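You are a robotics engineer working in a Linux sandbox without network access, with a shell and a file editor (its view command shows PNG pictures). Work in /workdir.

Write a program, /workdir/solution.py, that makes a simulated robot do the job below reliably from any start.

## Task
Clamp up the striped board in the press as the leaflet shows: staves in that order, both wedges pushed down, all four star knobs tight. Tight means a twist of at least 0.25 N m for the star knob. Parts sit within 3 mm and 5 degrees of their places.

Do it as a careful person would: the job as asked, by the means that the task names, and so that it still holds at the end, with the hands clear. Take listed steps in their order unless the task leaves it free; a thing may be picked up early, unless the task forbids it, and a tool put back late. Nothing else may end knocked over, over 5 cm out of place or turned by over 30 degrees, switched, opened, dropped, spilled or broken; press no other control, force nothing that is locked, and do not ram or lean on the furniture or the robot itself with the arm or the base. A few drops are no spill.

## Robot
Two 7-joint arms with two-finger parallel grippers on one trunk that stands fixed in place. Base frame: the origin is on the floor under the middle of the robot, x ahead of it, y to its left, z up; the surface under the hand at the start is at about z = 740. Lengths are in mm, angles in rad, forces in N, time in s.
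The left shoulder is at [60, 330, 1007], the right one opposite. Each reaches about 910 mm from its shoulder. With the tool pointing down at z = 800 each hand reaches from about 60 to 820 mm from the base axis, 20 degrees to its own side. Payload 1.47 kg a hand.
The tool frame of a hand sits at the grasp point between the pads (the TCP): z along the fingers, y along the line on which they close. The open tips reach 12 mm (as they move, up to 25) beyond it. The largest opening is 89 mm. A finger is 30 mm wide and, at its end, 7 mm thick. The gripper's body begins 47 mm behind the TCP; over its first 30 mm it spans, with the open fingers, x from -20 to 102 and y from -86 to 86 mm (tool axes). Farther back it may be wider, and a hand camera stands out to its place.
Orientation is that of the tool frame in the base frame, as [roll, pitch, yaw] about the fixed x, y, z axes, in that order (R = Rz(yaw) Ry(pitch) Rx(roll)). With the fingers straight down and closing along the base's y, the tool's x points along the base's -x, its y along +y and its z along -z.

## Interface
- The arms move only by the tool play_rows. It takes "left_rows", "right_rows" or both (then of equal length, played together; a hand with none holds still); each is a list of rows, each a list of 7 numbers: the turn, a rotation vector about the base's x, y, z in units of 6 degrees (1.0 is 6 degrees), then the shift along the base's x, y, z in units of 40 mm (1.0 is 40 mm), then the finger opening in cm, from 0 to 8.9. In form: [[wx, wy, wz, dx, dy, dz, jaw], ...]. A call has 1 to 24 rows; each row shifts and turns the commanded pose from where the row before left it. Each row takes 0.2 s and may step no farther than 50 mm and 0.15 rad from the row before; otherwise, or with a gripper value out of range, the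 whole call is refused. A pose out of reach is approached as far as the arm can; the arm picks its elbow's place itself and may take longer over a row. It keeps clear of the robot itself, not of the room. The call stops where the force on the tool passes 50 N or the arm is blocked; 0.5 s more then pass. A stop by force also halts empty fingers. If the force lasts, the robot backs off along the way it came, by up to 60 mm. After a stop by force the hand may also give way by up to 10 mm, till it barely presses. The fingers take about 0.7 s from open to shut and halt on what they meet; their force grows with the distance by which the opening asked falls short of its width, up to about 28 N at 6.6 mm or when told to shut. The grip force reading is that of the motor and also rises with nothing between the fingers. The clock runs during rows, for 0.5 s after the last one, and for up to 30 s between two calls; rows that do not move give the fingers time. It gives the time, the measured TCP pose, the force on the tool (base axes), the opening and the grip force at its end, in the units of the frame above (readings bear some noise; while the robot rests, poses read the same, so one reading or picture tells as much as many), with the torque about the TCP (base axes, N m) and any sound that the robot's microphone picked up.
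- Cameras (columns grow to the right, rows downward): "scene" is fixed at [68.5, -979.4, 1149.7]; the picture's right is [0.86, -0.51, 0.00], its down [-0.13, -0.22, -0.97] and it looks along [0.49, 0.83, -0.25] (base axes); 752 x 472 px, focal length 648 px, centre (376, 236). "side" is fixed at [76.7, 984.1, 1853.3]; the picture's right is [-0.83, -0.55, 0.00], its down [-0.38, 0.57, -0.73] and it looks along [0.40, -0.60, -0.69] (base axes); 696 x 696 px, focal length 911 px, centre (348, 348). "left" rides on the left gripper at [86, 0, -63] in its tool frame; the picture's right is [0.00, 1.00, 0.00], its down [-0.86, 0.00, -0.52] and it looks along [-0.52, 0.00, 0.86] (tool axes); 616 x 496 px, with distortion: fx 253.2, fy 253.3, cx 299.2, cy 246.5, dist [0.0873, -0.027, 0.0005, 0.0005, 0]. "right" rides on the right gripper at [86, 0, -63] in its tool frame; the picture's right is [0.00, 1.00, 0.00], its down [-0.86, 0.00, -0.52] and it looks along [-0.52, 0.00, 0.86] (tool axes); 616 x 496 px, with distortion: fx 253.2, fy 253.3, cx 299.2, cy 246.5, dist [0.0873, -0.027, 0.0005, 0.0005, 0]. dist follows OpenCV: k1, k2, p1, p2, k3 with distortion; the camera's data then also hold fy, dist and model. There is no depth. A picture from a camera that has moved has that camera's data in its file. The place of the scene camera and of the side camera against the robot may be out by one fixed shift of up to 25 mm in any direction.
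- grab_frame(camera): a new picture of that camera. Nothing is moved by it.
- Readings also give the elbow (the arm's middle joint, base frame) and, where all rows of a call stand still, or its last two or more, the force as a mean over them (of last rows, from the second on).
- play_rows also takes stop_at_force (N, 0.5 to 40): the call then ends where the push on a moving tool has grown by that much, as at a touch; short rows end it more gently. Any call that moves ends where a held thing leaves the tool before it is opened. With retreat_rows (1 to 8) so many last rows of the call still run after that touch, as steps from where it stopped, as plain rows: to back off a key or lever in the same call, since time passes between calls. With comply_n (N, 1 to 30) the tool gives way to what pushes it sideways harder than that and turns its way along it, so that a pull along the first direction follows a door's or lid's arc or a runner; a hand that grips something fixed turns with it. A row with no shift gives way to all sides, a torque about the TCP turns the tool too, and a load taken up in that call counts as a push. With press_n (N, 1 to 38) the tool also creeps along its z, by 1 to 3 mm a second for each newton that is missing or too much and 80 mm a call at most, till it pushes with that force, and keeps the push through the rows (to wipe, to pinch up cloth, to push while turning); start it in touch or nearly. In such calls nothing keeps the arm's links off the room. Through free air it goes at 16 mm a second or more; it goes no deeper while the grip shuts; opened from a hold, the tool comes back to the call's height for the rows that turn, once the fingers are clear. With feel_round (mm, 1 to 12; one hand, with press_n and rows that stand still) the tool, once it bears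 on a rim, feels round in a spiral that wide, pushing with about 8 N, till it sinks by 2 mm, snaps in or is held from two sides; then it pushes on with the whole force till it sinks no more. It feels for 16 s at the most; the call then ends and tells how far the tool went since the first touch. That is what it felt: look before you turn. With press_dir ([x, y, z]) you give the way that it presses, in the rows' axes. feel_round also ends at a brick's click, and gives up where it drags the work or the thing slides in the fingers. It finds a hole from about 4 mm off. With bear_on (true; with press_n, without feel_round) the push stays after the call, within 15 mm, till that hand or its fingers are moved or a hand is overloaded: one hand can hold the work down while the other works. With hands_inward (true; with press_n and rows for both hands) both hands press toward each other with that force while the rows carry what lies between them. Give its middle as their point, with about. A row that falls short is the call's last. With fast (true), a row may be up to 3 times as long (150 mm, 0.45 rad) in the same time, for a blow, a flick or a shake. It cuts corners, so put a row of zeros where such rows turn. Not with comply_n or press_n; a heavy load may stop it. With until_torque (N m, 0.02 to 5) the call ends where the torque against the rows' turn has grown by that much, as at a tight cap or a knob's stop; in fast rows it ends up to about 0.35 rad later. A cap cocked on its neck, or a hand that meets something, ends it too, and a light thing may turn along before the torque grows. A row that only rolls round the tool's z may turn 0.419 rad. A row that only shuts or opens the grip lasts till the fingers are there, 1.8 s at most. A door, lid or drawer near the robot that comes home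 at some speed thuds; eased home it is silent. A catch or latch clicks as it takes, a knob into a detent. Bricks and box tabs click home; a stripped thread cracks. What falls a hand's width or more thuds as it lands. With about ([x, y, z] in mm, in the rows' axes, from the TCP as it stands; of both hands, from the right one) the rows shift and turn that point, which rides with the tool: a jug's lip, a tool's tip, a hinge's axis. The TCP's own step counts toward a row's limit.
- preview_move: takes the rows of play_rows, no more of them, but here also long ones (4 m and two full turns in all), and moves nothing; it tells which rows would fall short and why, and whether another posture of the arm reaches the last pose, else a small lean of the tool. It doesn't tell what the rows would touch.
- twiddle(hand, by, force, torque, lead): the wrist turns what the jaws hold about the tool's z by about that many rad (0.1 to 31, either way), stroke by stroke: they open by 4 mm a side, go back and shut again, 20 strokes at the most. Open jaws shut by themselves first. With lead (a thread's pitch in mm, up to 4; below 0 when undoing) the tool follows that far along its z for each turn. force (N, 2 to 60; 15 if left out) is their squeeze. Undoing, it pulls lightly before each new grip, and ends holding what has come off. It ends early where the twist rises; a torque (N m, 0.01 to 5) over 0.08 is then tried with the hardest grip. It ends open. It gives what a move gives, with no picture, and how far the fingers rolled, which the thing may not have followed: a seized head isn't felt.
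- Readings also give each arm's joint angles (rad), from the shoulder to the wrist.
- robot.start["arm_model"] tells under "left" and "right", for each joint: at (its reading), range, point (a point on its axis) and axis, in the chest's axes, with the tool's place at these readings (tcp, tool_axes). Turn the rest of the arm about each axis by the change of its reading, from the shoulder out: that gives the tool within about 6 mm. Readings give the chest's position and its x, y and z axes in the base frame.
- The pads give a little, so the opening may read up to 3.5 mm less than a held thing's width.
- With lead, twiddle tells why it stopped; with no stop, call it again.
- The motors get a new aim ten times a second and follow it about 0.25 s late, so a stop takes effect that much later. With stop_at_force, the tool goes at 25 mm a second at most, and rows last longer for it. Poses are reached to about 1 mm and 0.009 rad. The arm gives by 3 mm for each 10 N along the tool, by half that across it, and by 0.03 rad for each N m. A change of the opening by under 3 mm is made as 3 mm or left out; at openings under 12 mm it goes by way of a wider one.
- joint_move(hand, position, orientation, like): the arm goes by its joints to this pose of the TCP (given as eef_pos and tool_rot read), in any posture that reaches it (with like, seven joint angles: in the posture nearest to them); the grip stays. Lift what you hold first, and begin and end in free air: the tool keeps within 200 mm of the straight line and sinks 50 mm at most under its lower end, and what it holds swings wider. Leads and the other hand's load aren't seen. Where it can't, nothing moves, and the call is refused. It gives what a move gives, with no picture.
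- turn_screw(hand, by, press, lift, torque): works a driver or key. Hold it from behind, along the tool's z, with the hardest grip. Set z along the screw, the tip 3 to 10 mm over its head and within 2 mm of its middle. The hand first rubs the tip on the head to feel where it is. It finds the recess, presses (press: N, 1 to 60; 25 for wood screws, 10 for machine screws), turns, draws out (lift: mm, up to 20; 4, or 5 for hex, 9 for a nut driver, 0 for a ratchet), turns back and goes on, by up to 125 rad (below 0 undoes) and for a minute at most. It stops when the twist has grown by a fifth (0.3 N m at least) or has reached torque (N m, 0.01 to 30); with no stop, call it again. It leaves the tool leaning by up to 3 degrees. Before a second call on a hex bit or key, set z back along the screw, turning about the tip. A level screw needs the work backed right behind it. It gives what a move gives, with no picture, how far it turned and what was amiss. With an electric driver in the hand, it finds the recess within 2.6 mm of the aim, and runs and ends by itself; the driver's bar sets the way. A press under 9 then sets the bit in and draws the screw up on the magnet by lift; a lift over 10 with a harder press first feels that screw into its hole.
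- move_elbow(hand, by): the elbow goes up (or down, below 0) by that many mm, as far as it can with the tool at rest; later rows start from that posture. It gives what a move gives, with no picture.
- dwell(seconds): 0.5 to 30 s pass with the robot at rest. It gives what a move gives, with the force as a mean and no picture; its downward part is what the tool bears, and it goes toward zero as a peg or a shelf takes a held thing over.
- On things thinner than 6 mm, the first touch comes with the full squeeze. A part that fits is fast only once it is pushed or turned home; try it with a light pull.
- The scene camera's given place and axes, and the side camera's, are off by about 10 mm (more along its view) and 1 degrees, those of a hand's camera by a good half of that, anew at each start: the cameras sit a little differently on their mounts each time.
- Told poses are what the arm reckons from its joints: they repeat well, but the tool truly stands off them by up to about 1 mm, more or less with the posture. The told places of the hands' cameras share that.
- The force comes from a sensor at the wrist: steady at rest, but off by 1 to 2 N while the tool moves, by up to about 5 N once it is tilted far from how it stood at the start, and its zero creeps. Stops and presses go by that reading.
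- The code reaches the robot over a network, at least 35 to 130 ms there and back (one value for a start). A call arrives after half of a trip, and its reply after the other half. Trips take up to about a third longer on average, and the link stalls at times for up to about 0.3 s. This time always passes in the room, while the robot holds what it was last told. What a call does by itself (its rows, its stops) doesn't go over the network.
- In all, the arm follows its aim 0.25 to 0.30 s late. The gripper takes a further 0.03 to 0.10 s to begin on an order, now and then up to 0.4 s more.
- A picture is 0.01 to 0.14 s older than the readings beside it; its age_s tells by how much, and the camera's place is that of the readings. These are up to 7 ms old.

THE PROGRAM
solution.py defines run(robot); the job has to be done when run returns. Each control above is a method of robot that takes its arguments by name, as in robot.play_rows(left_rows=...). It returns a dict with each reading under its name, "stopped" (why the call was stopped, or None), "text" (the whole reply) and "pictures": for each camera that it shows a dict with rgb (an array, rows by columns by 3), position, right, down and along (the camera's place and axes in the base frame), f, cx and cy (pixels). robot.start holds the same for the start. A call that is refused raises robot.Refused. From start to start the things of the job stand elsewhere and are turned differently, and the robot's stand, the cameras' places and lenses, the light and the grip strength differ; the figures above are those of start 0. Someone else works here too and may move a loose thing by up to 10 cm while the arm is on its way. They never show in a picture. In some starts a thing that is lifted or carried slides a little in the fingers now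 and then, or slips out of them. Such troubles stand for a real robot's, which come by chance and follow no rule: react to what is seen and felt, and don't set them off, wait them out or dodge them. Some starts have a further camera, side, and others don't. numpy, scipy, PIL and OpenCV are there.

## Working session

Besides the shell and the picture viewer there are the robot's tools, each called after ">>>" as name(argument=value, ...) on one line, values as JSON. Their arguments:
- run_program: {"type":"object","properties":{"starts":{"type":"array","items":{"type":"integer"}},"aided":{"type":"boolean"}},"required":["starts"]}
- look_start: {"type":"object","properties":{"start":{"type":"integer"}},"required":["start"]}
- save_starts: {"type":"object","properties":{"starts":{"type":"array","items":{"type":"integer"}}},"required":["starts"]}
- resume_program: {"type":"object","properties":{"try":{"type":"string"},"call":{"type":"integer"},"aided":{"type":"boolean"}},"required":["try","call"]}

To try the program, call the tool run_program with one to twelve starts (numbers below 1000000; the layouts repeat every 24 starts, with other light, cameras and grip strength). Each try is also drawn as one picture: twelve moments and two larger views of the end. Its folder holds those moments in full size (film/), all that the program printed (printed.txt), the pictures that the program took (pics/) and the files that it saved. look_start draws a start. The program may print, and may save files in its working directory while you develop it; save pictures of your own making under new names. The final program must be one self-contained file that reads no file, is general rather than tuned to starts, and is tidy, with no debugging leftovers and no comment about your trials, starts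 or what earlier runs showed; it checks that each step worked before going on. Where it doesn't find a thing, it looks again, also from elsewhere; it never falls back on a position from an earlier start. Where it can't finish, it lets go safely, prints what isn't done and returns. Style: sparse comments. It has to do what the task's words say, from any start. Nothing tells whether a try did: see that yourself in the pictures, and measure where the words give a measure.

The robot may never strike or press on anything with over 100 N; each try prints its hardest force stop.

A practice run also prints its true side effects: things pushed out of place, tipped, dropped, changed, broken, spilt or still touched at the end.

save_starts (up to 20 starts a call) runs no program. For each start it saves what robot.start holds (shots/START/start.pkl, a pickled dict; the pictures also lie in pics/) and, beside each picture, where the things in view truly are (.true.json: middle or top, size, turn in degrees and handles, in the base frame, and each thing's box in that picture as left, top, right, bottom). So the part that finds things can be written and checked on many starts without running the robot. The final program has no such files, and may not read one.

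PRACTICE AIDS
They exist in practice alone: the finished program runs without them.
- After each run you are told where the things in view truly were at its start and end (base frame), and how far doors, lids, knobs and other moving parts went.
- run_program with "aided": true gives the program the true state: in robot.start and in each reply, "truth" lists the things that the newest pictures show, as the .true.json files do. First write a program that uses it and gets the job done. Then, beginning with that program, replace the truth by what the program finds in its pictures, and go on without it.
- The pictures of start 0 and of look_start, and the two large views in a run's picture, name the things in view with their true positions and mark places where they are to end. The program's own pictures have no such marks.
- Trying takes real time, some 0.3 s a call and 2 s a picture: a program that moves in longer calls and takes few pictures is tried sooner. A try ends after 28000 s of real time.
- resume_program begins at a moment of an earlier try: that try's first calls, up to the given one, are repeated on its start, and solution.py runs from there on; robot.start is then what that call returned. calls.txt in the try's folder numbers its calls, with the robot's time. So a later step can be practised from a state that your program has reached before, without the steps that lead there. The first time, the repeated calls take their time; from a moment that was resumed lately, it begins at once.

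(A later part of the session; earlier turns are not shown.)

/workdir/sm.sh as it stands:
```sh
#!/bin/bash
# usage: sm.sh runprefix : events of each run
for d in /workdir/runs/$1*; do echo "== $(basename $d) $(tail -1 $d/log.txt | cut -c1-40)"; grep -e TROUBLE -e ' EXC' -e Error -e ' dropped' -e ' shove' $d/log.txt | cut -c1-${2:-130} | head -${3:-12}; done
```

>>> run_program(starts=[48,51,53,58,60,61,63,65], aided=true)

```text
start 48: the program ran to its end; ended at 404 s after 277 calls; force stops 0; side effects: none; picture: runs/016_start48/film.png
truly, at the start (base frame, mm): walnut stave middle [709.0, 430.0, 751.0], turned -97.0 degrees; ash stave middle [863.0, 462.0, 751.0], turned 91.0 degrees; padauk stave middle [546.0, 384.0, 751.0], turned -95.0 degrees; walnut stave middle [659.0, 419.0, 751.0], turned -89.0 degrees; padauk stave middle [400.0, 230.0, 751.0], turned 128.0 degrees; ash stave middle [607.0, 395.0, 751.0], turned 92.0 degrees; walnut stave middle [641.0, -76.0, 751.0], turned 7.0 degrees; yellow wedge middle [738.0, -370.0, 765.0], turned 172.0 degrees; blue clamping bar middle [393.0, -9.0, 751.0], turned 59.0 degrees; yellow wedge middle [676.0, -412.0, 765.0], turned 103.0 degrees; blue clamping bar middle [379.0, -221.0, 751.0], turned 5.0 degrees; star knob middle [677.0, -230.0, 771.0], turned -93.0 degrees; star knob middle [673.0, -300.0, 771.0], turned -93.0 degrees; star knob middle [747.0, -233.0, 771.0], turned -93.0 degrees; star knob middle [743.0, -303.0, 771.0], turned -93.0 degrees; cell cover middle [440.0, -810.0, 751.0], turned -90.0 degrees
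truly, at the end (base frame, mm): walnut stave middle [721.0, 99.0, 769.0], turned -90.0 degrees; ash stave middle [863.0, 462.0, 751.0], turned 91.0 degrees; padauk stave middle [674.0, 100.0, 769.0], turned -90.0 degrees; walnut stave middle [657.0, 100.0, 769.0], turned -90.0 degrees; padauk stave middle [640.0, 101.0, 769.0], turned 90.0 degrees; ash stave middle [697.0, 99.0, 769.0], turned 90.0 degrees; walnut stave middle [641.0, -76.0, 751.0], turned 7.0 degrees; yellow wedge middle [738.0, -370.0, 765.0], turned 172.0 degrees; blue clamping bar middle [393.0, -9.0, 751.0], turned 59.0 degrees; yellow wedge middle [676.0, -412.0, 765.0], turned 103.0 degrees; blue clamping bar middle [379.0, -221.0, 751.0], turned 5.0 degrees; star knob middle [677.0, -230.0, 771.0], turned -93.0 degrees; star knob middle [673.0, -300.0, 771.0], turned -93.0 degrees; star knob middle [747.0, -233.0, 771.0], turned -93.0 degrees; star knob middle [743.0, -303.0, 771.0], turned -93.0 degrees; cell cover middle [440.0, -810.0, 751.0], turned -90.0 degrees
5 the padauk is not in its place
5 no padauk was found
5 no padauk was found
5 no padauk was found
5 no padauk was found

start 51: the program ran to its end; ended at 792 s after 541 calls; force stops 0; side effects: none; picture: runs/016_start51/film.png
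truly, at the start (base frame, mm): walnut stave middle [725.0, 481.0, 751.0], turned -103.0 degrees; ash stave middle [886.0, 529.0, 751.0], turned 80.0 degrees; padauk stave middle [382.0, 416.0, 751.0], turned -44.0 degrees; walnut stave middle [644.0, 415.0, 751.0], turned 102.0 degrees; padauk stave middle [493.0, 486.0, 751.0], turned -89.0 degrees; ash stave middle [562.0, 511.0, 751.0], turned 99.0 degrees; walnut stave middle [376.0, -11.0, 751.0], turned -89.0 degrees; yellow wedge middle [862.0, -166.0, 765.0], turned 38.0 degrees; blue clamping bar middle [671.0, -35.0, 751.0], turned -94.0 degrees; yellow wedge middle [868.0, -259.0, 765.0], turned 7.0 degrees; blue clamping bar middle [645.0, -89.0, 751.0], turned -90.0 degrees; star knob middle [690.0, -190.0, 771.0], turned -90.0 degrees; star knob middle [690.0, -260.0, 771.0], turned -90.0 degrees; star knob middle [760.0, -190.0, 771.0], turned -90.0 degrees; star knob middle [760.0, -260.0, 771.0], turned -90.0 degrees; cell cover middle [440.0, -760.0, 751.0], turned -90.0 degrees
truly, at the end (base frame, mm): walnut stave middle [721.0, 149.0, 769.0], turned -90.0 degrees; ash stave middle [617.0, 150.0, 769.0], turned -90.0 degrees; padauk stave middle [640.0, 148.0, 769.0], turned 90.0 degrees; walnut stave middle [657.0, 150.0, 769.0], turned 90.0 degrees; padauk stave middle [674.0, 150.0, 769.0], turned -90.0 degrees; ash stave middle [697.0, 149.0, 769.0], turned 90.0 degrees; walnut stave middle [593.0, 149.0, 769.0], turned 90.0 degrees; yellow wedge middle [568.0, 191.0, 783.0], turned -90.0 degrees; blue clamping bar middle [648.0, 244.0, 791.0], turned -90.0 degrees; yellow wedge middle [568.0, 108.0, 783.0], turned -90.0 degrees; blue clamping bar middle [647.0, 55.0, 791.0], turned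 -90.0 degrees; star knob middle [549.0, 245.0, 820.0], turned -131.0 degrees; star knob middle [745.0, 245.0, 820.0], turned 22.0 degrees; star knob middle [745.0, 55.0, 820.0], turned -70.0 degrees; star knob middle [549.0, 55.0, 820.0], turned 41.0 degrees; cell cover middle [440.0, -760.0, 751.0], turned -90.0 degrees
done

start 53: the program ran to its end; ended at 162 s after 96 calls; force stops 0; side effects: stave is still touched; picture: runs/016_start53/film.png
truly, at the start (base frame, mm): walnut stave middle [707.0, 458.0, 751.0], turned -83.0 degrees; ash stave middle [793.0, 372.0, 751.0], turned 98.0 degrees; padauk stave middle [373.0, 317.0, 751.0], turned 11.0 degrees; walnut stave middle [628.0, 442.0, 751.0], turned -85.0 degrees; padauk stave middle [423.0, 523.0, 751.0], turned 157.0 degrees; ash stave middle [573.0, 438.0, 751.0], turned -93.0 degrees; walnut stave middle [352.0, -155.0, 751.0], turned 167.0 degrees; yellow wedge middle [552.0, -122.0, 765.0], turned -93.0 degrees; blue clamping bar middle [425.0, 117.0, 751.0], turned -13.0 degrees; yellow wedge middle [481.0, -42.0, 765.0], turned -148.0 degrees; blue clamping bar middle [684.0, -346.0, 751.0], turned -99.0 degrees; star knob middle [754.0, -179.0, 771.0], turned -99.0 degrees; star knob middle [743.0, -248.0, 771.0], turned -99.0 degrees; star knob middle [823.0, -190.0, 771.0], turned -99.0 degrees; star knob middle [812.0, -260.0, 771.0], turned -99.0 degrees; knob holder middle [736.0, -212.0, 755.0], turned -99.0 degrees
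truly, at the end (base frame, mm): walnut stave middle [692.0, 150.0, 769.0], turned -90.0 degrees; ash stave middle [793.0, 372.0, 751.0], turned 98.0 degrees; padauk stave middle [373.0, 317.0, 751.0], turned 11.0 degrees; walnut stave middle [694.0, 150.0, 791.0], turned -90.0 degrees; padauk stave middle [423.0, 523.0, 751.0], turned 157.0 degrees; ash stave middle [573.0, 438.0, 751.0], turned -93.0 degrees; walnut stave middle [352.0, -155.0, 751.0], turned 167.0 degrees; yellow wedge middle [552.0, -122.0, 765.0], turned -93.0 degrees; blue clamping bar middle [425.0, 117.0, 751.0], turned -13.0 degrees; yellow wedge middle [481.0, -42.0, 765.0], turned -148.0 degrees; blue clamping bar middle [684.0, -346.0, 751.0], turned -99.0 degrees; star knob middle [754.0, -179.0, 771.0], turned -99.0 degrees; star knob middle [743.0, -248.0, 771.0], turned -99.0 degrees; star knob middle [823.0, -190.0, 771.0], turned -99.0 degrees; star knob middle [812.0, -260.0, 771.0], turned -99.0 degrees; press leaflet middle [947.0, 157.0, 873.0], turned -88.0 degrees
1 the hand was stopped on its way
1 the walnut slipped out
1 the stave came down on something
1 the stave came down on something
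1 the stave came down on something

start 58: the program ran to its end; ended at 103 s after 59 calls; force stops 0; side effects: stave is still touched; picture: runs/016_start58/film.png
truly, at the start (base frame, mm): walnut stave middle [710.0, 305.0, 751.0], turned -92.0 degrees; ash stave middle [754.0, 279.0, 751.0], turned -90.0 degrees; padauk stave middle [563.0, 423.0, 751.0], turned -122.0 degrees; walnut stave middle [900.0, 337.0, 751.0], turned 94.0 degrees; padauk stave middle [380.0, 139.0, 751.0], turned 91.0 degrees; ash stave middle [569.0, 189.0, 751.0], turned 21.0 degrees; walnut stave middle [379.0, -337.0, 751.0], turned -23.0 degrees; yellow wedge middle [892.0, -388.0, 765.0], turned -76.0 degrees; blue clamping bar middle [584.0, -174.0, 751.0], turned -102.0 degrees; yellow wedge middle [461.0, -96.0, 765.0], turned -62.0 degrees; blue clamping bar middle [676.0, -253.0, 751.0], turned -86.0 degrees; star knob middle [691.0, -326.0, 771.0], turned -90.0 degrees; star knob middle [690.0, -396.0, 771.0], turned -90.0 degrees; star knob middle [761.0, -327.0, 771.0], turned -90.0 degrees; star knob middle [760.0, -397.0, 771.0], turned -90.0 degrees; cell cover middle [440.0, -910.0, 751.0], turned -90.0 degrees
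truly, at the end (base frame, mm): walnut stave middle [710.0, 305.0, 751.0], turned -92.0 degrees; ash stave middle [754.0, 279.0, 751.0], turned -90.0 degrees; padauk stave middle [563.0, 423.0, 751.0], turned -122.0 degrees; walnut stave middle [900.0, 337.0, 751.0], turned 94.0 degrees; padauk stave middle [380.0, 139.0, 751.0], turned 91.0 degrees; ash stave middle [569.0, 189.0, 751.0], turned 21.0 degrees; walnut stave middle [667.0, 4.0, 777.0], turned -90.0 degrees; yellow wedge middle [892.0, -388.0, 765.0], turned -76.0 degrees; blue clamping bar middle [584.0, -174.0, 751.0], turned -102.0 degrees; yellow wedge middle [461.0, -96.0, 765.0], turned -62.0 degrees; blue clamping bar middle [676.0, -253.0, 751.0], turned -86.0 degrees; star knob middle [691.0, -326.0, 771.0], turned -90.0 degrees; star knob middle [690.0, -396.0, 771.0], turned -90.0 degrees; star knob middle [761.0, -327.0, 771.0], turned -90.0 degrees; star knob middle [760.0, -397.0, 771.0], turned -90.0 degrees; press leaflet middle [920.0, -109.0, 873.0], turned -93.0 degrees
1 the stave came down on something
1 the stave came down on something
1 the walnut cannot be set in its place as it is held
1 the walnut cannot be set in its place as it is held
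1 the walnut cannot be set in its place as it is held

start 60: the program ran to its end; ended at 234 s after 150 calls; force stops 0; side effects: stave is still touched; stave is still touched; picture: runs/016_start60/film.png
truly, at the start (base frame, mm): walnut stave middle [622.0, 154.0, 751.0], turned 2.0 degrees; ash stave middle [838.0, 355.0, 751.0], turned 17.0 degrees; padauk stave middle [357.0, 313.0, 751.0], turned 174.0 degrees; walnut stave middle [665.0, 324.0, 751.0], turned -86.0 degrees; padauk stave middle [380.0, 117.0, 751.0], turned -103.0 degrees; ash stave middle [608.0, 315.0, 751.0], turned -91.0 degrees; walnut stave middle [411.0, -408.0, 751.0], turned -84.0 degrees; yellow wedge middle [465.0, -126.0, 765.0], turned -45.0 degrees; blue clamping bar middle [637.0, -195.0, 751.0], turned -84.0 degrees; yellow wedge middle [352.0, -104.0, 765.0], turned 47.0 degrees; blue clamping bar middle [698.0, -275.0, 751.0], turned -97.0 degrees; star knob middle [732.0, -373.0, 771.0], turned -76.0 degrees; star knob middle [750.0, -440.0, 771.0], turned -76.0 degrees; star knob middle [800.0, -355.0, 771.0], turned -76.0 degrees; star knob middle [818.0, -423.0, 771.0], turned -76.0 degrees
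truly, at the end (base frame, mm): walnut stave middle [622.0, 154.0, 751.0], turned 2.0 degrees; ash stave middle [838.0, 355.0, 751.0], turned 17.0 degrees; padauk stave middle [357.0, 313.0, 751.0], turned 174.0 degrees; walnut stave middle [721.0, -1.0, 769.0], turned -90.0 degrees; padauk stave middle [380.0, 117.0, 751.0], turned -103.0 degrees; ash stave middle [669.0, 0.0, 777.0], turned 90.0 degrees; walnut stave middle [703.0, -1.0, 769.0], turned -90.0 degrees; yellow wedge middle [465.0, -126.0, 765.0], turned -45.0 degrees; blue clamping bar middle [637.0, -195.0, 751.0], turned -84.0 degrees; yellow wedge middle [352.0, -104.0, 765.0], turned 47.0 degrees; blue clamping bar middle [698.0, -275.0, 751.0], turned -97.0 degrees; star knob middle [732.0, -373.0, 771.0], turned -76.0 degrees; star knob middle [750.0, -440.0, 771.0], turned -76.0 degrees; star knob middle [800.0, -355.0, 771.0], turned -76.0 degrees; star knob middle [818.0, -423.0, 771.0], turned -76.0 degrees; press leaflet middle [927.0, 15.0, 873.0], turned -93.0 degrees
1 the walnut is not in its place
2 the stave came down on something
2 the stave came down on something
2 the stave came down on something
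2 the stave came down on something
2 the stave came down on something

start 61: the program ran to its end; ended at 160 s after 98 calls; force stops 0; side effects: stave is still touched; picture: runs/016_start61/film.png
truly, at the start (base frame, mm): walnut stave middle [704.0, 338.0, 751.0], turned -85.0 degrees; ash stave middle [821.0, 435.0, 751.0], turned -94.0 degrees; padauk stave middle [524.0, 433.0, 751.0], turned -93.0 degrees; walnut stave middle [658.0, 350.0, 751.0], turned -90.0 degrees; padauk stave middle [428.0, 280.0, 751.0], turned 72.0 degrees; ash stave middle [593.0, 388.0, 751.0], turned -102.0 degrees; walnut stave middle [351.0, -165.0, 751.0], turned 142.0 degrees; yellow wedge middle [581.0, -129.0, 765.0], turned -110.0 degrees; blue clamping bar middle [850.0, -305.0, 751.0], turned -2.0 degrees; yellow wedge middle [635.0, -395.0, 765.0], turned -98.0 degrees; blue clamping bar middle [692.0, -190.0, 751.0], turned -85.0 degrees; star knob middle [663.0, -264.0, 771.0], turned -88.0 degrees; star knob middle [665.0, -334.0, 771.0], turned -88.0 degrees; star knob middle [733.0, -262.0, 771.0], turned -88.0 degrees; star knob middle [735.0, -332.0, 771.0], turned -88.0 degrees; knob holder middle [652.0, -300.0, 755.0], turned -88.0 degrees
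truly, at the end (base frame, mm): walnut stave middle [693.0, 51.0, 769.0], turned 89.0 degrees; ash stave middle [821.0, 435.0, 751.0], turned -94.0 degrees; padauk stave middle [524.0, 433.0, 751.0], turned -93.0 degrees; walnut stave middle [694.0, 50.0, 791.0], turned -90.0 degrees; padauk stave middle [428.0, 280.0, 751.0], turned 72.0 degrees; ash stave middle [593.0, 388.0, 751.0], turned -102.0 degrees; walnut stave middle [351.0, -165.0, 751.0], turned 142.0 degrees; yellow wedge middle [581.0, -129.0, 765.0], turned -110.0 degrees; blue clamping bar middle [850.0, -305.0, 751.0], turned -2.0 degrees; yellow wedge middle [635.0, -395.0, 765.0], turned -98.0 degrees; blue clamping bar middle [692.0, -190.0, 751.0], turned -85.0 degrees; star knob middle [663.0, -264.0, 771.0], turned -88.0 degrees; star knob middle [665.0, -334.0, 771.0], turned -88.0 degrees; star knob middle [733.0, -262.0, 771.0], turned -88.0 degrees; star knob middle [735.0, -332.0, 771.0], turned -88.0 degrees; press leaflet middle [956.0, 74.0, 873.0], turned -92.0 degrees
1 the walnut slipped out
1 the stave came down on something
1 the stave came down on something
1 the stave came down on something
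1 the stave came down on something

start 63: the program ran to its end; ended at 577 s after 390 calls; force stops 0; side effects: none; picture: runs/016_start63/film.png
truly, at the start (base frame, mm): walnut stave middle [706.0, 400.0, 751.0], turned -90.0 degrees; ash stave middle [752.0, 380.0, 751.0], turned -88.0 degrees; padauk stave middle [814.0, 381.0, 751.0], turned -90.0 degrees; walnut stave middle [657.0, 416.0, 751.0], turned 89.0 degrees; padauk stave middle [387.0, 424.0, 751.0], turned -23.0 degrees; ash stave middle [603.0, 405.0, 751.0], turned -89.0 degrees; walnut stave middle [489.0, -228.0, 751.0], turned -86.0 degrees; yellow wedge middle [776.0, -80.0, 765.0], turned -74.0 degrees; blue clamping bar middle [426.0, -144.0, 751.0], turned 172.0 degrees; yellow wedge middle [841.0, -369.0, 765.0], turned 155.0 degrees; blue clamping bar middle [650.0, -136.0, 751.0], turned -89.0 degrees; star knob middle [680.0, -229.0, 771.0], turned -90.0 degrees; star knob middle [680.0, -299.0, 771.0], turned -90.0 degrees; star knob middle [750.0, -228.0, 771.0], turned -90.0 degrees; star knob middle [750.0, -298.0, 771.0], turned -90.0 degrees; cell cover middle [440.0, -810.0, 751.0], turned -90.0 degrees
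truly, at the end (base frame, mm): walnut stave middle [657.0, 99.0, 769.0], turned -90.0 degrees; ash stave middle [617.0, 100.0, 769.0], turned -90.0 degrees; padauk stave middle [640.0, 100.0, 769.0], turned 90.0 degrees; walnut stave middle [721.0, 100.0, 769.0], turned 90.0 degrees; padauk stave middle [674.0, 99.0, 769.0], turned 90.0 degrees; ash stave middle [697.0, 99.0, 769.0], turned -90.0 degrees; walnut stave middle [593.0, 101.0, 769.0], turned -90.0 degrees; yellow wedge middle [568.0, 59.0, 784.0], turned -90.0 degrees; blue clamping bar middle [426.0, -144.0, 751.0], turned 172.0 degrees; yellow wedge middle [568.0, 142.0, 783.0], turned -90.0 degrees; blue clamping bar middle [650.0, -136.0, 751.0], turned -89.0 degrees; star knob middle [680.0, -229.0, 771.0], turned -90.0 degrees; star knob middle [680.0, -299.0, 771.0], turned -90.0 degrees; star knob middle [750.0, -228.0, 771.0], turned -90.0 degrees; star knob middle [750.0, -298.0, 771.0], turned -90.0 degrees; press leaflet middle [951.0, 97.0, 873.0], turned -91.0 degrees
10 the wedge is not down
10 the wedge is not down
10 the wedge is not down
10 the wedge is not down
10 the wedge is not down

start 65: the program ran to its end; ended at 420 s after 283 calls; force stops 0; side effects: none; picture: runs/016_start65/film.png
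truly, at the start (base frame, mm): walnut stave middle [693.0, 441.0, 751.0], turned -89.0 degrees; ash stave middle [843.0, 421.0, 751.0], turned -59.0 degrees; padauk stave middle [430.0, 203.0, 751.0], turned 177.0 degrees; walnut stave middle [409.0, 412.0, 751.0], turned -166.0 degrees; padauk stave middle [392.0, 298.0, 751.0], turned -17.0 degrees; ash stave middle [635.0, 373.0, 751.0], turned -95.0 degrees; walnut stave middle [384.0, -159.0, 751.0], turned 87.0 degrees; yellow wedge middle [392.0, 25.0, 765.0], turned -69.0 degrees; blue clamping bar middle [710.0, -108.0, 751.0], turned -85.0 degrees; yellow wedge middle [483.0, -27.0, 765.0], turned -146.0 degrees; blue clamping bar middle [748.0, -456.0, 751.0], turned 69.0 degrees; star knob middle [724.0, -260.0, 771.0], turned -104.0 degrees; star knob middle [707.0, -328.0, 771.0], turned -104.0 degrees; star knob middle [791.0, -277.0, 771.0], turned -104.0 degrees; star knob middle [774.0, -345.0, 771.0], turned -104.0 degrees
truly, at the end (base frame, mm): walnut stave middle [721.0, 48.0, 769.0], turned 90.0 degrees; ash stave middle [843.0, 421.0, 751.0], turned -59.0 degrees; padauk stave middle [674.0, 49.0, 769.0], turned 90.0 degrees; walnut stave middle [657.0, 50.0, 769.0], turned -90.0 degrees; padauk stave middle [640.0, 49.0, 769.0], turned 90.0 degrees; ash stave middle [697.0, 49.0, 769.0], turned -90.0 degrees; walnut stave middle [384.0, -159.0, 751.0], turned 87.0 degrees; yellow wedge middle [392.0, 25.0, 765.0], turned -69.0 degrees; blue clamping bar middle [710.0, -108.0, 751.0], turned -85.0 degrees; yellow wedge middle [483.0, -27.0, 765.0], turned -146.0 degrees; blue clamping bar middle [748.0, -456.0, 751.0], turned 69.0 degrees; star knob middle [724.0, -260.0, 771.0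], turned -104.0 degrees; star knob middle [707.0, -328.0, 771.0], turned -104.0 degrees; star knob middle [791.0, -277.0, 771.0], turned -104.0 degrees; star knob middle [774.0, -345.0, 771.0], turned -104.0 degrees
5 the padauk slipped out
5 the padauk is not in its place
5 no padauk was found
5 no padauk was found
5 no padauk was found
```

```bash
cd /workdir; ./sm.sh 016
```

```text
== 016_start48  277  404.1 TROUBLE no padauk was found
 187  275.6 TROUBLE the padauk is not in its place
 187  275.6 dropped padauk <640.8 102.6 770.1 | -0.6 1.4 90.8>
 217  317.9 TROUBLE no padauk was found
 236  345.7 TROUBLE no padauk was found
 256  374.2 TROUBLE no padauk was found
 277  404.1 TROUBLE no padauk was found
== 016_start51  541  791.9 DONE
 186  280.8 shove left ash <887.0 528.9 751.0 | 0.0 0.0 79.5> 0 <906.6 443.9 771.6 y-10.5 t55.0> [-121.9   22.6    0. ] <853.6 549
== 016_start53   96  161.5 TROUBLE the stave came down 
  53  110.8 TROUBLE the hand was stopped on its way
  54  111.7 TROUBLE the walnut slipped out
  54  111.7 dropped walnut <692.9 150.6 804.5 | -0.2 0.0 89.8>
  81  146.8 TROUBLE the stave came down on something
  87  152.2 TROUBLE the stave came down on something
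  96  161.5 TROUBLE the stave came down on something
== 016_start58   59  103.3 TROUBLE the walnut cannot be
  50   94.4 TROUBLE the stave came down on something
  59  103.3 TROUBLE the stave came down on something
  59  103.3 TROUBLE the walnut cannot be set in its place as it is held
  59  103.3 TROUBLE the walnut cannot be set in its place as it is held
  59  103.3 TROUBLE the walnut cannot be set in its place as it is held
== 016_start60  150  234.0 TROUBLE the stave came down 
  65  116.0 TROUBLE the walnut is not in its place
  65  116.0 dropped walnut <723.2 3.6 775.9 | 1.8 -0.2 89.9>
 122  205.4 TROUBLE the stave came down on something
 129  212.0 TROUBLE the stave came down on something
 135  218.6 TROUBLE the stave came down on something
 144  227.5 TROUBLE the stave came down on something
 150  234.0 TROUBLE the stave came down on something
== 016_start61   98  159.4 TROUBLE the stave came down 
  50  102.4 TROUBLE the walnut slipped out
  50  102.4 dropped walnut <692.2 50.2 804.7 | -0.2 -0.3 -90.0>
  78  141.3 TROUBLE the stave came down on something
  84  146.8 TROUBLE the stave came down on something
  90  152.2 TROUBLE the stave came down on something
  98  159.4 TROUBLE the stave came down on something
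== 016_start63  390  577.2 TROUBLE the wedge is not dow
 158  240.1 shove left padauk <815.4 380.6 751.0 | 0.0 0.0 89.4> 0 <783.2 461.0 779.2 y-0.6 t45.0> [94. -1.  0.] <845.8 371.1 751.
 172  264.7 shove left padauk <861.9 373.4 751.0 | 0.0 0.0 65.4> 60 <888.1 361.4 771.6 y-24.6 t55.0> [-30.9  14.2   0. ] <834.6 38
 357  524.8 TROUBLE the wedge is not down
 366  538.6 TROUBLE the wedge is not down
 372  549.8 TROUBLE the wedge is not down
 381  563.5 TROUBLE the wedge is not down
 390  577.2 TROUBLE the wedge is not down
== 016_start65  283  419.9 TROUBLE no padauk was found
 172  263.9 TROUBLE the padauk slipped out
 172  263.9 dropped padauk <392.4 297.8 781.3 | 0.2 0.1 163.1>
 212  318.8 TROUBLE the padauk is not in its place
 212  318.8 dropped padauk <640.6 46.8 769.6 | -1.4 -1.3 89.2>
 243  362.3 TROUBLE no padauk was found
 263  391.0 TROUBLE no padauk was found
 283  419.9 TROUBLE no padauk was found
```

```bash
cd /workdir; ls; wc -l src/*.py dev/*.py; cat src/a_geo.py
```

```text
dev
lg.sh
mont.py
pics
runs
shots
sm.sh
solution.py
src
start0
t1.py
t_tri.py
tmp
tools_a.py
tools_b.py
   252 src/a_geo.py
   380 src/b_vis.py
   142 src/c_arm.py
   195 src/d_plan.py
   609 src/e_job.py
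    53 dev/arm0.py
     5 dev/ed.py
   143 dev/geo0.py
    49 dev/harness.py
    15 dev/load.py
    74 dev/m_col.py
    18 dev/m_fing.py
    42 dev/m_parts.py
    40 dev/m_parts2.py
    37 dev/m_press.py
    18 dev/main_dev.py
    22 dev/off.py
    27 dev/plans.py
    23 dev/t_cal.py
    11 dev/t_det.py
    41 dev/t_fing.py
     9 dev/t_j.py
    21 dev/t_k.py
    14 dev/t_kc.py
    12 dev/t_knob.py
    11 dev/t_leaf.py
    45 dev/t_plan.py
    11 dev/t_w.py
  2319 total
"""Clamps up the striped board in the press: staves, wedges, bars, star knobs.

Lengths are in mm, angles in rad. A pose is a 4 x 4 matrix in the base frame unless its name says otherwise.
"""
from functools import partial
from itertools import product

import cv2
import numpy as np
from numpy import pi, radians as rad
from numpy.linalg import inv, norm
from scipy.spatial.transform import Rotation

TABLE = 740.0
ORDER = ("walnut", "ash", "padauk", "walnut", "padauk", "ash", "walnut")  # from the fence, as on the leaflet

# Places in the press frame: origin on the table under the middle of the fence's face, x towards the fence.
BED = 18.0
SLOTS = (-42.0, 42.0)
BAR_X, BAR_Y = -83.0, (-95.0, 95.0)
STUD_X, STUD_TOP = (15.0, -181.0), 77.0
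THREAD_TOP, THREAD_SEAT, PITCH = 80.3, 72.7, 1.25  # heights of a knob's middle

SNUG, TIGHT = 0.22, 0.45  # N m
AROUND = [(0, 0)] + [(r * np.cos(a), r * np.sin(a)) for r in (1.2, 2.2) for a in rad((0, 180, 60, 240, 120, 300))]


# ---------------------------------------------------------------- geometry

def rotv(w):
    return Rotation.from_rotvec(w).as_matrix()


def logv(R):
    return Rotation.from_matrix(R).as_rotvec()


def frame(R=np.eye(3), p=(0, 0, 0)):
    T = np.eye(4)
    T[:3, :3], T[:3, 3] = R, p
    return T


def flat(x, y, z, yaw=0.0):
    c, s = np.cos(yaw), np.sin(yaw)
    return np.array([[c, -s, 0, x], [s, c, 0, y], [0, 0, 1, z], [0, 0, 0, 1.0]])


def turned(*w):
    return frame(rotv(w))


def nudge(v):
    """A small move: three shifts in mm, three turns in hundredths of a radian."""
    return frame(rotv(np.asarray(v[3:6]) / 100), v[:3])


def raised(T, height):
    return flat(0, 0, height) @ T


def swung(T, pivot, angle):
    """The pose, turned about an upright axis through the pivot."""
    return flat(*pivot, angle) @ flat(*-pivot) @ T


def difference(A, B):
    """How far apart two poses are: (mm, rad)."""
    return norm(A[:3, 3] - B[:3, 3]), norm(logv(A[:3, :3] @ B[:3, :3].T))


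def apply(T, X):
    return np.asarray(X) @ T[:3, :3].T + T[:3, 3]


def wrap(angle, period=2 * pi):
    return (angle + period / 2) % period - period / 2


def heading(v):
    return np.arctan2(v[..., 1], v[..., 0])


def ramp(x, zero, one):
    return np.clip((x - zero) / (one - zero), 0, 1)


def circle(x, y, z, r, n=16):
    a = np.arange(n) * 2 * pi / n
    return np.c_[x + r * np.cos(a), y + r * np.sin(a), np.full(n, z)]


class Shape:
    """Edges to fit to pictures, convex solids that hide what is behind them, and boxes for clearance."""

    def __init__(self):
        self.ends, self.normals, self.weights = np.zeros((0, 2, 3)), np.zeros((0, 2, 3)), np.zeros(0)
        self.solids, self.corners = [], []
        self.box_poses, self.box_halves = np.zeros((0, 4, 4)), np.zeros((0, 3))

    def edges(self, a, b, n0, n1, weight):
        if weight:
            self.ends = np.r_[self.ends, np.stack([a, b], 1)]
            self.normals = np.r_[self.normals, np.stack(np.broadcast_arrays(n0, n1, a)[:2], 1)]
            self.weights = np.r_[self.weights, np.full(len(a), weight)]

    def prism(self, low, high, weights=(0.3, 1, 1), solid=True):
        """Corners run anticlockwise; the weights are those of the foot, side and top edges."""
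        low, high = np.array(low, float), np.array(high, float)
        low2, high2 = np.roll(low, -1, 0), np.roll(high, -1, 0)
        sides = np.cross(low2 - low, high - low)
        sides /= norm(sides, axis=1)[:, None]
        up = np.array([0, 0, 1.0])
        self.edges(low, low2, sides, -up, weights[0])
        self.edges(low, high, sides, np.roll(sides, 1, 0), weights[1])
        self.edges(high, high2, sides, up, weights[2])
        if solid:
            self.solids.append((np.r_[sides, [-up, up]], np.r_[(sides * low).sum(1), -low[0, 2], high[0, 2]]))
            self.corners.append(np.r_[low, high])
        return self

    def room(self, x0, x1, y0, y1, z0, z1, pose=np.eye(4)):
        low, high = np.array([x0, y0, z0], float), np.array([x1, y1, z1], float)
        self.box_poses = np.r_[self.box_poses, [pose @ frame(p=(low + high) / 2)]]
        self.box_halves = np.r_[self.box_halves, [abs(high - low) / 2]]
        return self

    def box(self, x0, x1, y0, y1, z0, z1, **options):
        y0, y1 = sorted((y0, y1))
        base = [(x0, y0), (x1, y0), (x1, y1), (x0, y1)]
        self.prism([(*p, z0) for p in base], [(*p, z1) for p in base], **options)
        return self.room(x0, x1, y0, y1, z0, z1)

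    def rod(self, x, y, r, z0, z1, **options):
        self.prism(circle(x, y, z0, r), circle(x, y, z1, r), **options)
        return self.room(x - r, x + r, y - r, y + r, z0, z1)

    def mark(self, points, facing=(0, 0, 1), weight=1):
        points = np.array(points, float)
        self.edges(points, np.roll(points, -1, 0), np.array(facing, float), np.zeros(3), weight)
        return self


def press_shape():
    s = Shape().box(-208, 30, -135, 135, 0, BED).box(0, 30, -135, 135, BED, 36)
    for side, slot, stud_y in zip((-1, 1), SLOTS, BAR_Y):
        s.box(-142, 0, side * 112, side * 135, BED, 30)
        s.box(-204, -172, slot - 13, slot + 13, BED, 38)
        for cheek in (-1, 1):
            s.box(-204, -163.6, slot + cheek * 13, slot + cheek * 20, BED, 38)
        for x, foot in zip(STUD_X, (36, 25)):
            s.rod(x, stud_y, 4, foot, STUD_TOP - 1, weights=(0, 1, 0))
        s.room(STUD_X[1] - 7, STUD_X[1] + 7, stud_y - 7, stud_y + 7, BED, 25)
        s.mark(circle(-190.3, slot, 38, 3.8)).mark(circle(15, slot, 36, 3.8)).mark(circle(-196, side * 123, BED, 4.5))
    return s


def stick_shape(length, width, holes=()):
    s = Shape().box(-length / 2, length / 2, -width / 2, width / 2, -11, 11)
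    for x in holes:
        for face in (-1, 1):
            s.mark(circle(x, 0, 11 * face, 5), (0, 0, face))
    return s


def wedge_shape():
    """Its upright face looks along x."""
    foot = [(-6, -12, -25), (16, -12, -25), (16, 12, -25), (-6, 12, -25)]
    top = [(-16, -12, 25), (16, -12, 25), (16, 12, 25), (-16, 12, 25)]
    return Shape().prism(foot, top, weights=(1, 1, 1)).room(-16, 16, -12, 12, -25, 25)


def knob_shape():
    lobes = 17 + 2.2 * np.cos(np.arange(48) * pi / 4)
    s = Shape().prism(circle(0, 0, -1, lobes, 48), circle(0, 0, 11, lobes, 48), weights=(1, 0, 1), solid=False)
    s.prism(circle(0, 0, -1, 15), circle(0, 0, 11, 15), weights=(0, 0, 0))
    s.mark(circle(0, 0, 11, 6.2), weight=3).mark(circle(0, 0, 11, 3.5), weight=1)
    for k in range(3):
        s.room(-19, 19, -11, 11, -11, 11, flat(0, 0, 0, k * pi / 3))
    return s


def leaflet_shape():
    """Origin under the middle of the lower edge, x away from the robot."""
    foot = [(0, -210, 0), (190, -210, 0), (190, 210, 0), (0, 210, 0)]
    ridge = [(190, -210, 265), (191, -210, 265), (191, 210, 265), (190, 210, 265)]
    s = Shape().prism(foot, ridge, weights=(0, 0, 0))
    s.mark([foot[0], foot[3], ridge[3], ridge[0]], (-0.81, 0, 0.58))
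    return s.room(0, 326, -210, 210, -60, 0, turned(0, -np.arctan2(265, 190), 0))


def finger_reach(gap):
    return np.interp(gap, (0, 20, 30, 40, 60, 75, 89), (24.5, 25, 24.9, 24, 21.1, 17.3, 12.2))


def hand_shape(gap):
    """In the tool frame; the corners outline what the hand hides from its camera."""
    s, tip, inner = Shape(), finger_reach(gap), gap / 2
    for side in (-1, 1):
        s.box(-15, 15, side * inner, side * (inner + 7), tip - 42, tip, weights=(0, 0, 0))
        s.box(-11, 11, side * (inner + 7), side * (inner + 13.5), tip - 44, tip - 11, weights=(0, 0, 0))
        link = [(0, 42), (16, 42), (34, 64), (52, 68), (52, 85), (4, 85)]
        s.corners.append(np.array([(x, side * (inner + y), tip - z) for x in (-17, 17) for y, z in link]))
        s.room(-19, 19, side * inner, side * (inner + 24), tip - 58, tip - 42)
        s.room(-19, 19, side * inner, side * (64 + gap / 4), -77, tip - 58)
    s.box(-20, 20, -45, 45, -75, -47, weights=(0, 0, 0))
    return s.room(20, 103, -28, 28, -100, -47).room(-45, 45, -64, 64, -250, -77)


def open_pads_shape():
    """The outline of the wide open pads as the hand's camera sees it."""
    s = Shape()
    for side in (-1, 1):
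        a = np.array([(14.8, 52.5, -4), (-14.8, 44.7, -24), (-11, 44.7, 10), (14.8, 46, 10)]) * (1, side, 1)
        b = np.array([(14.8, 52.5, 7), (-14.8, 44.7, 6), (11, 44.7, 10), (14.8, 51, 10)]) * (1, side, 1)
        s.edges(a, b, np.array([0.7, 0, -0.7]), np.zeros(3), 1)
    return s


class Kind:
    def __init__(self, name, shape, half, rests=(np.eye(4),), twins=(np.eye(4),)):
        self.name, self.shape, self.half = name, shape, np.array(half, float)
        self.twins = twins  # turns that map it onto itself
        corners = np.concatenate(shape.corners + [shape.ends.reshape(-1, 3)])
        self.corners = corners
        self.rests = [flat(0, 0, TABLE - apply(T, corners)[:, 2].min()) @ T for T in rests]


class Thing:
    def __init__(self, kind, pose):
        self.kind, self.pose, self.loose = kind, pose, kind not in (PRESS, LEAFLET)

    @property
    def at(self):
        return self.pose[:3, 3]


def stick(name, length, width, holes=()):
    twins = [np.eye(4)] + [turned(*w) for w in pi * np.eye(3)]
    return Kind(name, stick_shape(length, width, holes), (length / 2, width / 2, 11), twins=twins)


STAVES = {name: stick(name, 220, width) for name, width in (("walnut", 18), ("ash", 30), ("padauk", 16))}
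BAR = stick("bar", 230, 30, holes=(-98, 98))
WEDGE = Kind("wedge", wedge_shape(), (16, 12, 25))
KNOB = Kind("knob", knob_shape().prism(circle(0, 0, -11, 8), circle(0, 0, -1, 8), weights=(0, 0, 0)), (19, 19, 11),
            twins=[flat(0, 0, 0, a) for a in rad(np.arange(0, 360, 10))])
HOLDER = Kind("holder", Shape().box(-112.5, 112.5, -60, 60, -10, 10), (112.5, 60, 10))
PRESS = Kind("press", press_shape(), (0, 0, 0))
LEAFLET = Kind("leaflet", leaflet_shape(), (0, 0, 0))
PADS = open_pads_shape()
STOCK = {**{kind: ORDER.count(name) for name, kind in STAVES.items()}, BAR: 2, WEDGE: 2, KNOB: 4}
```

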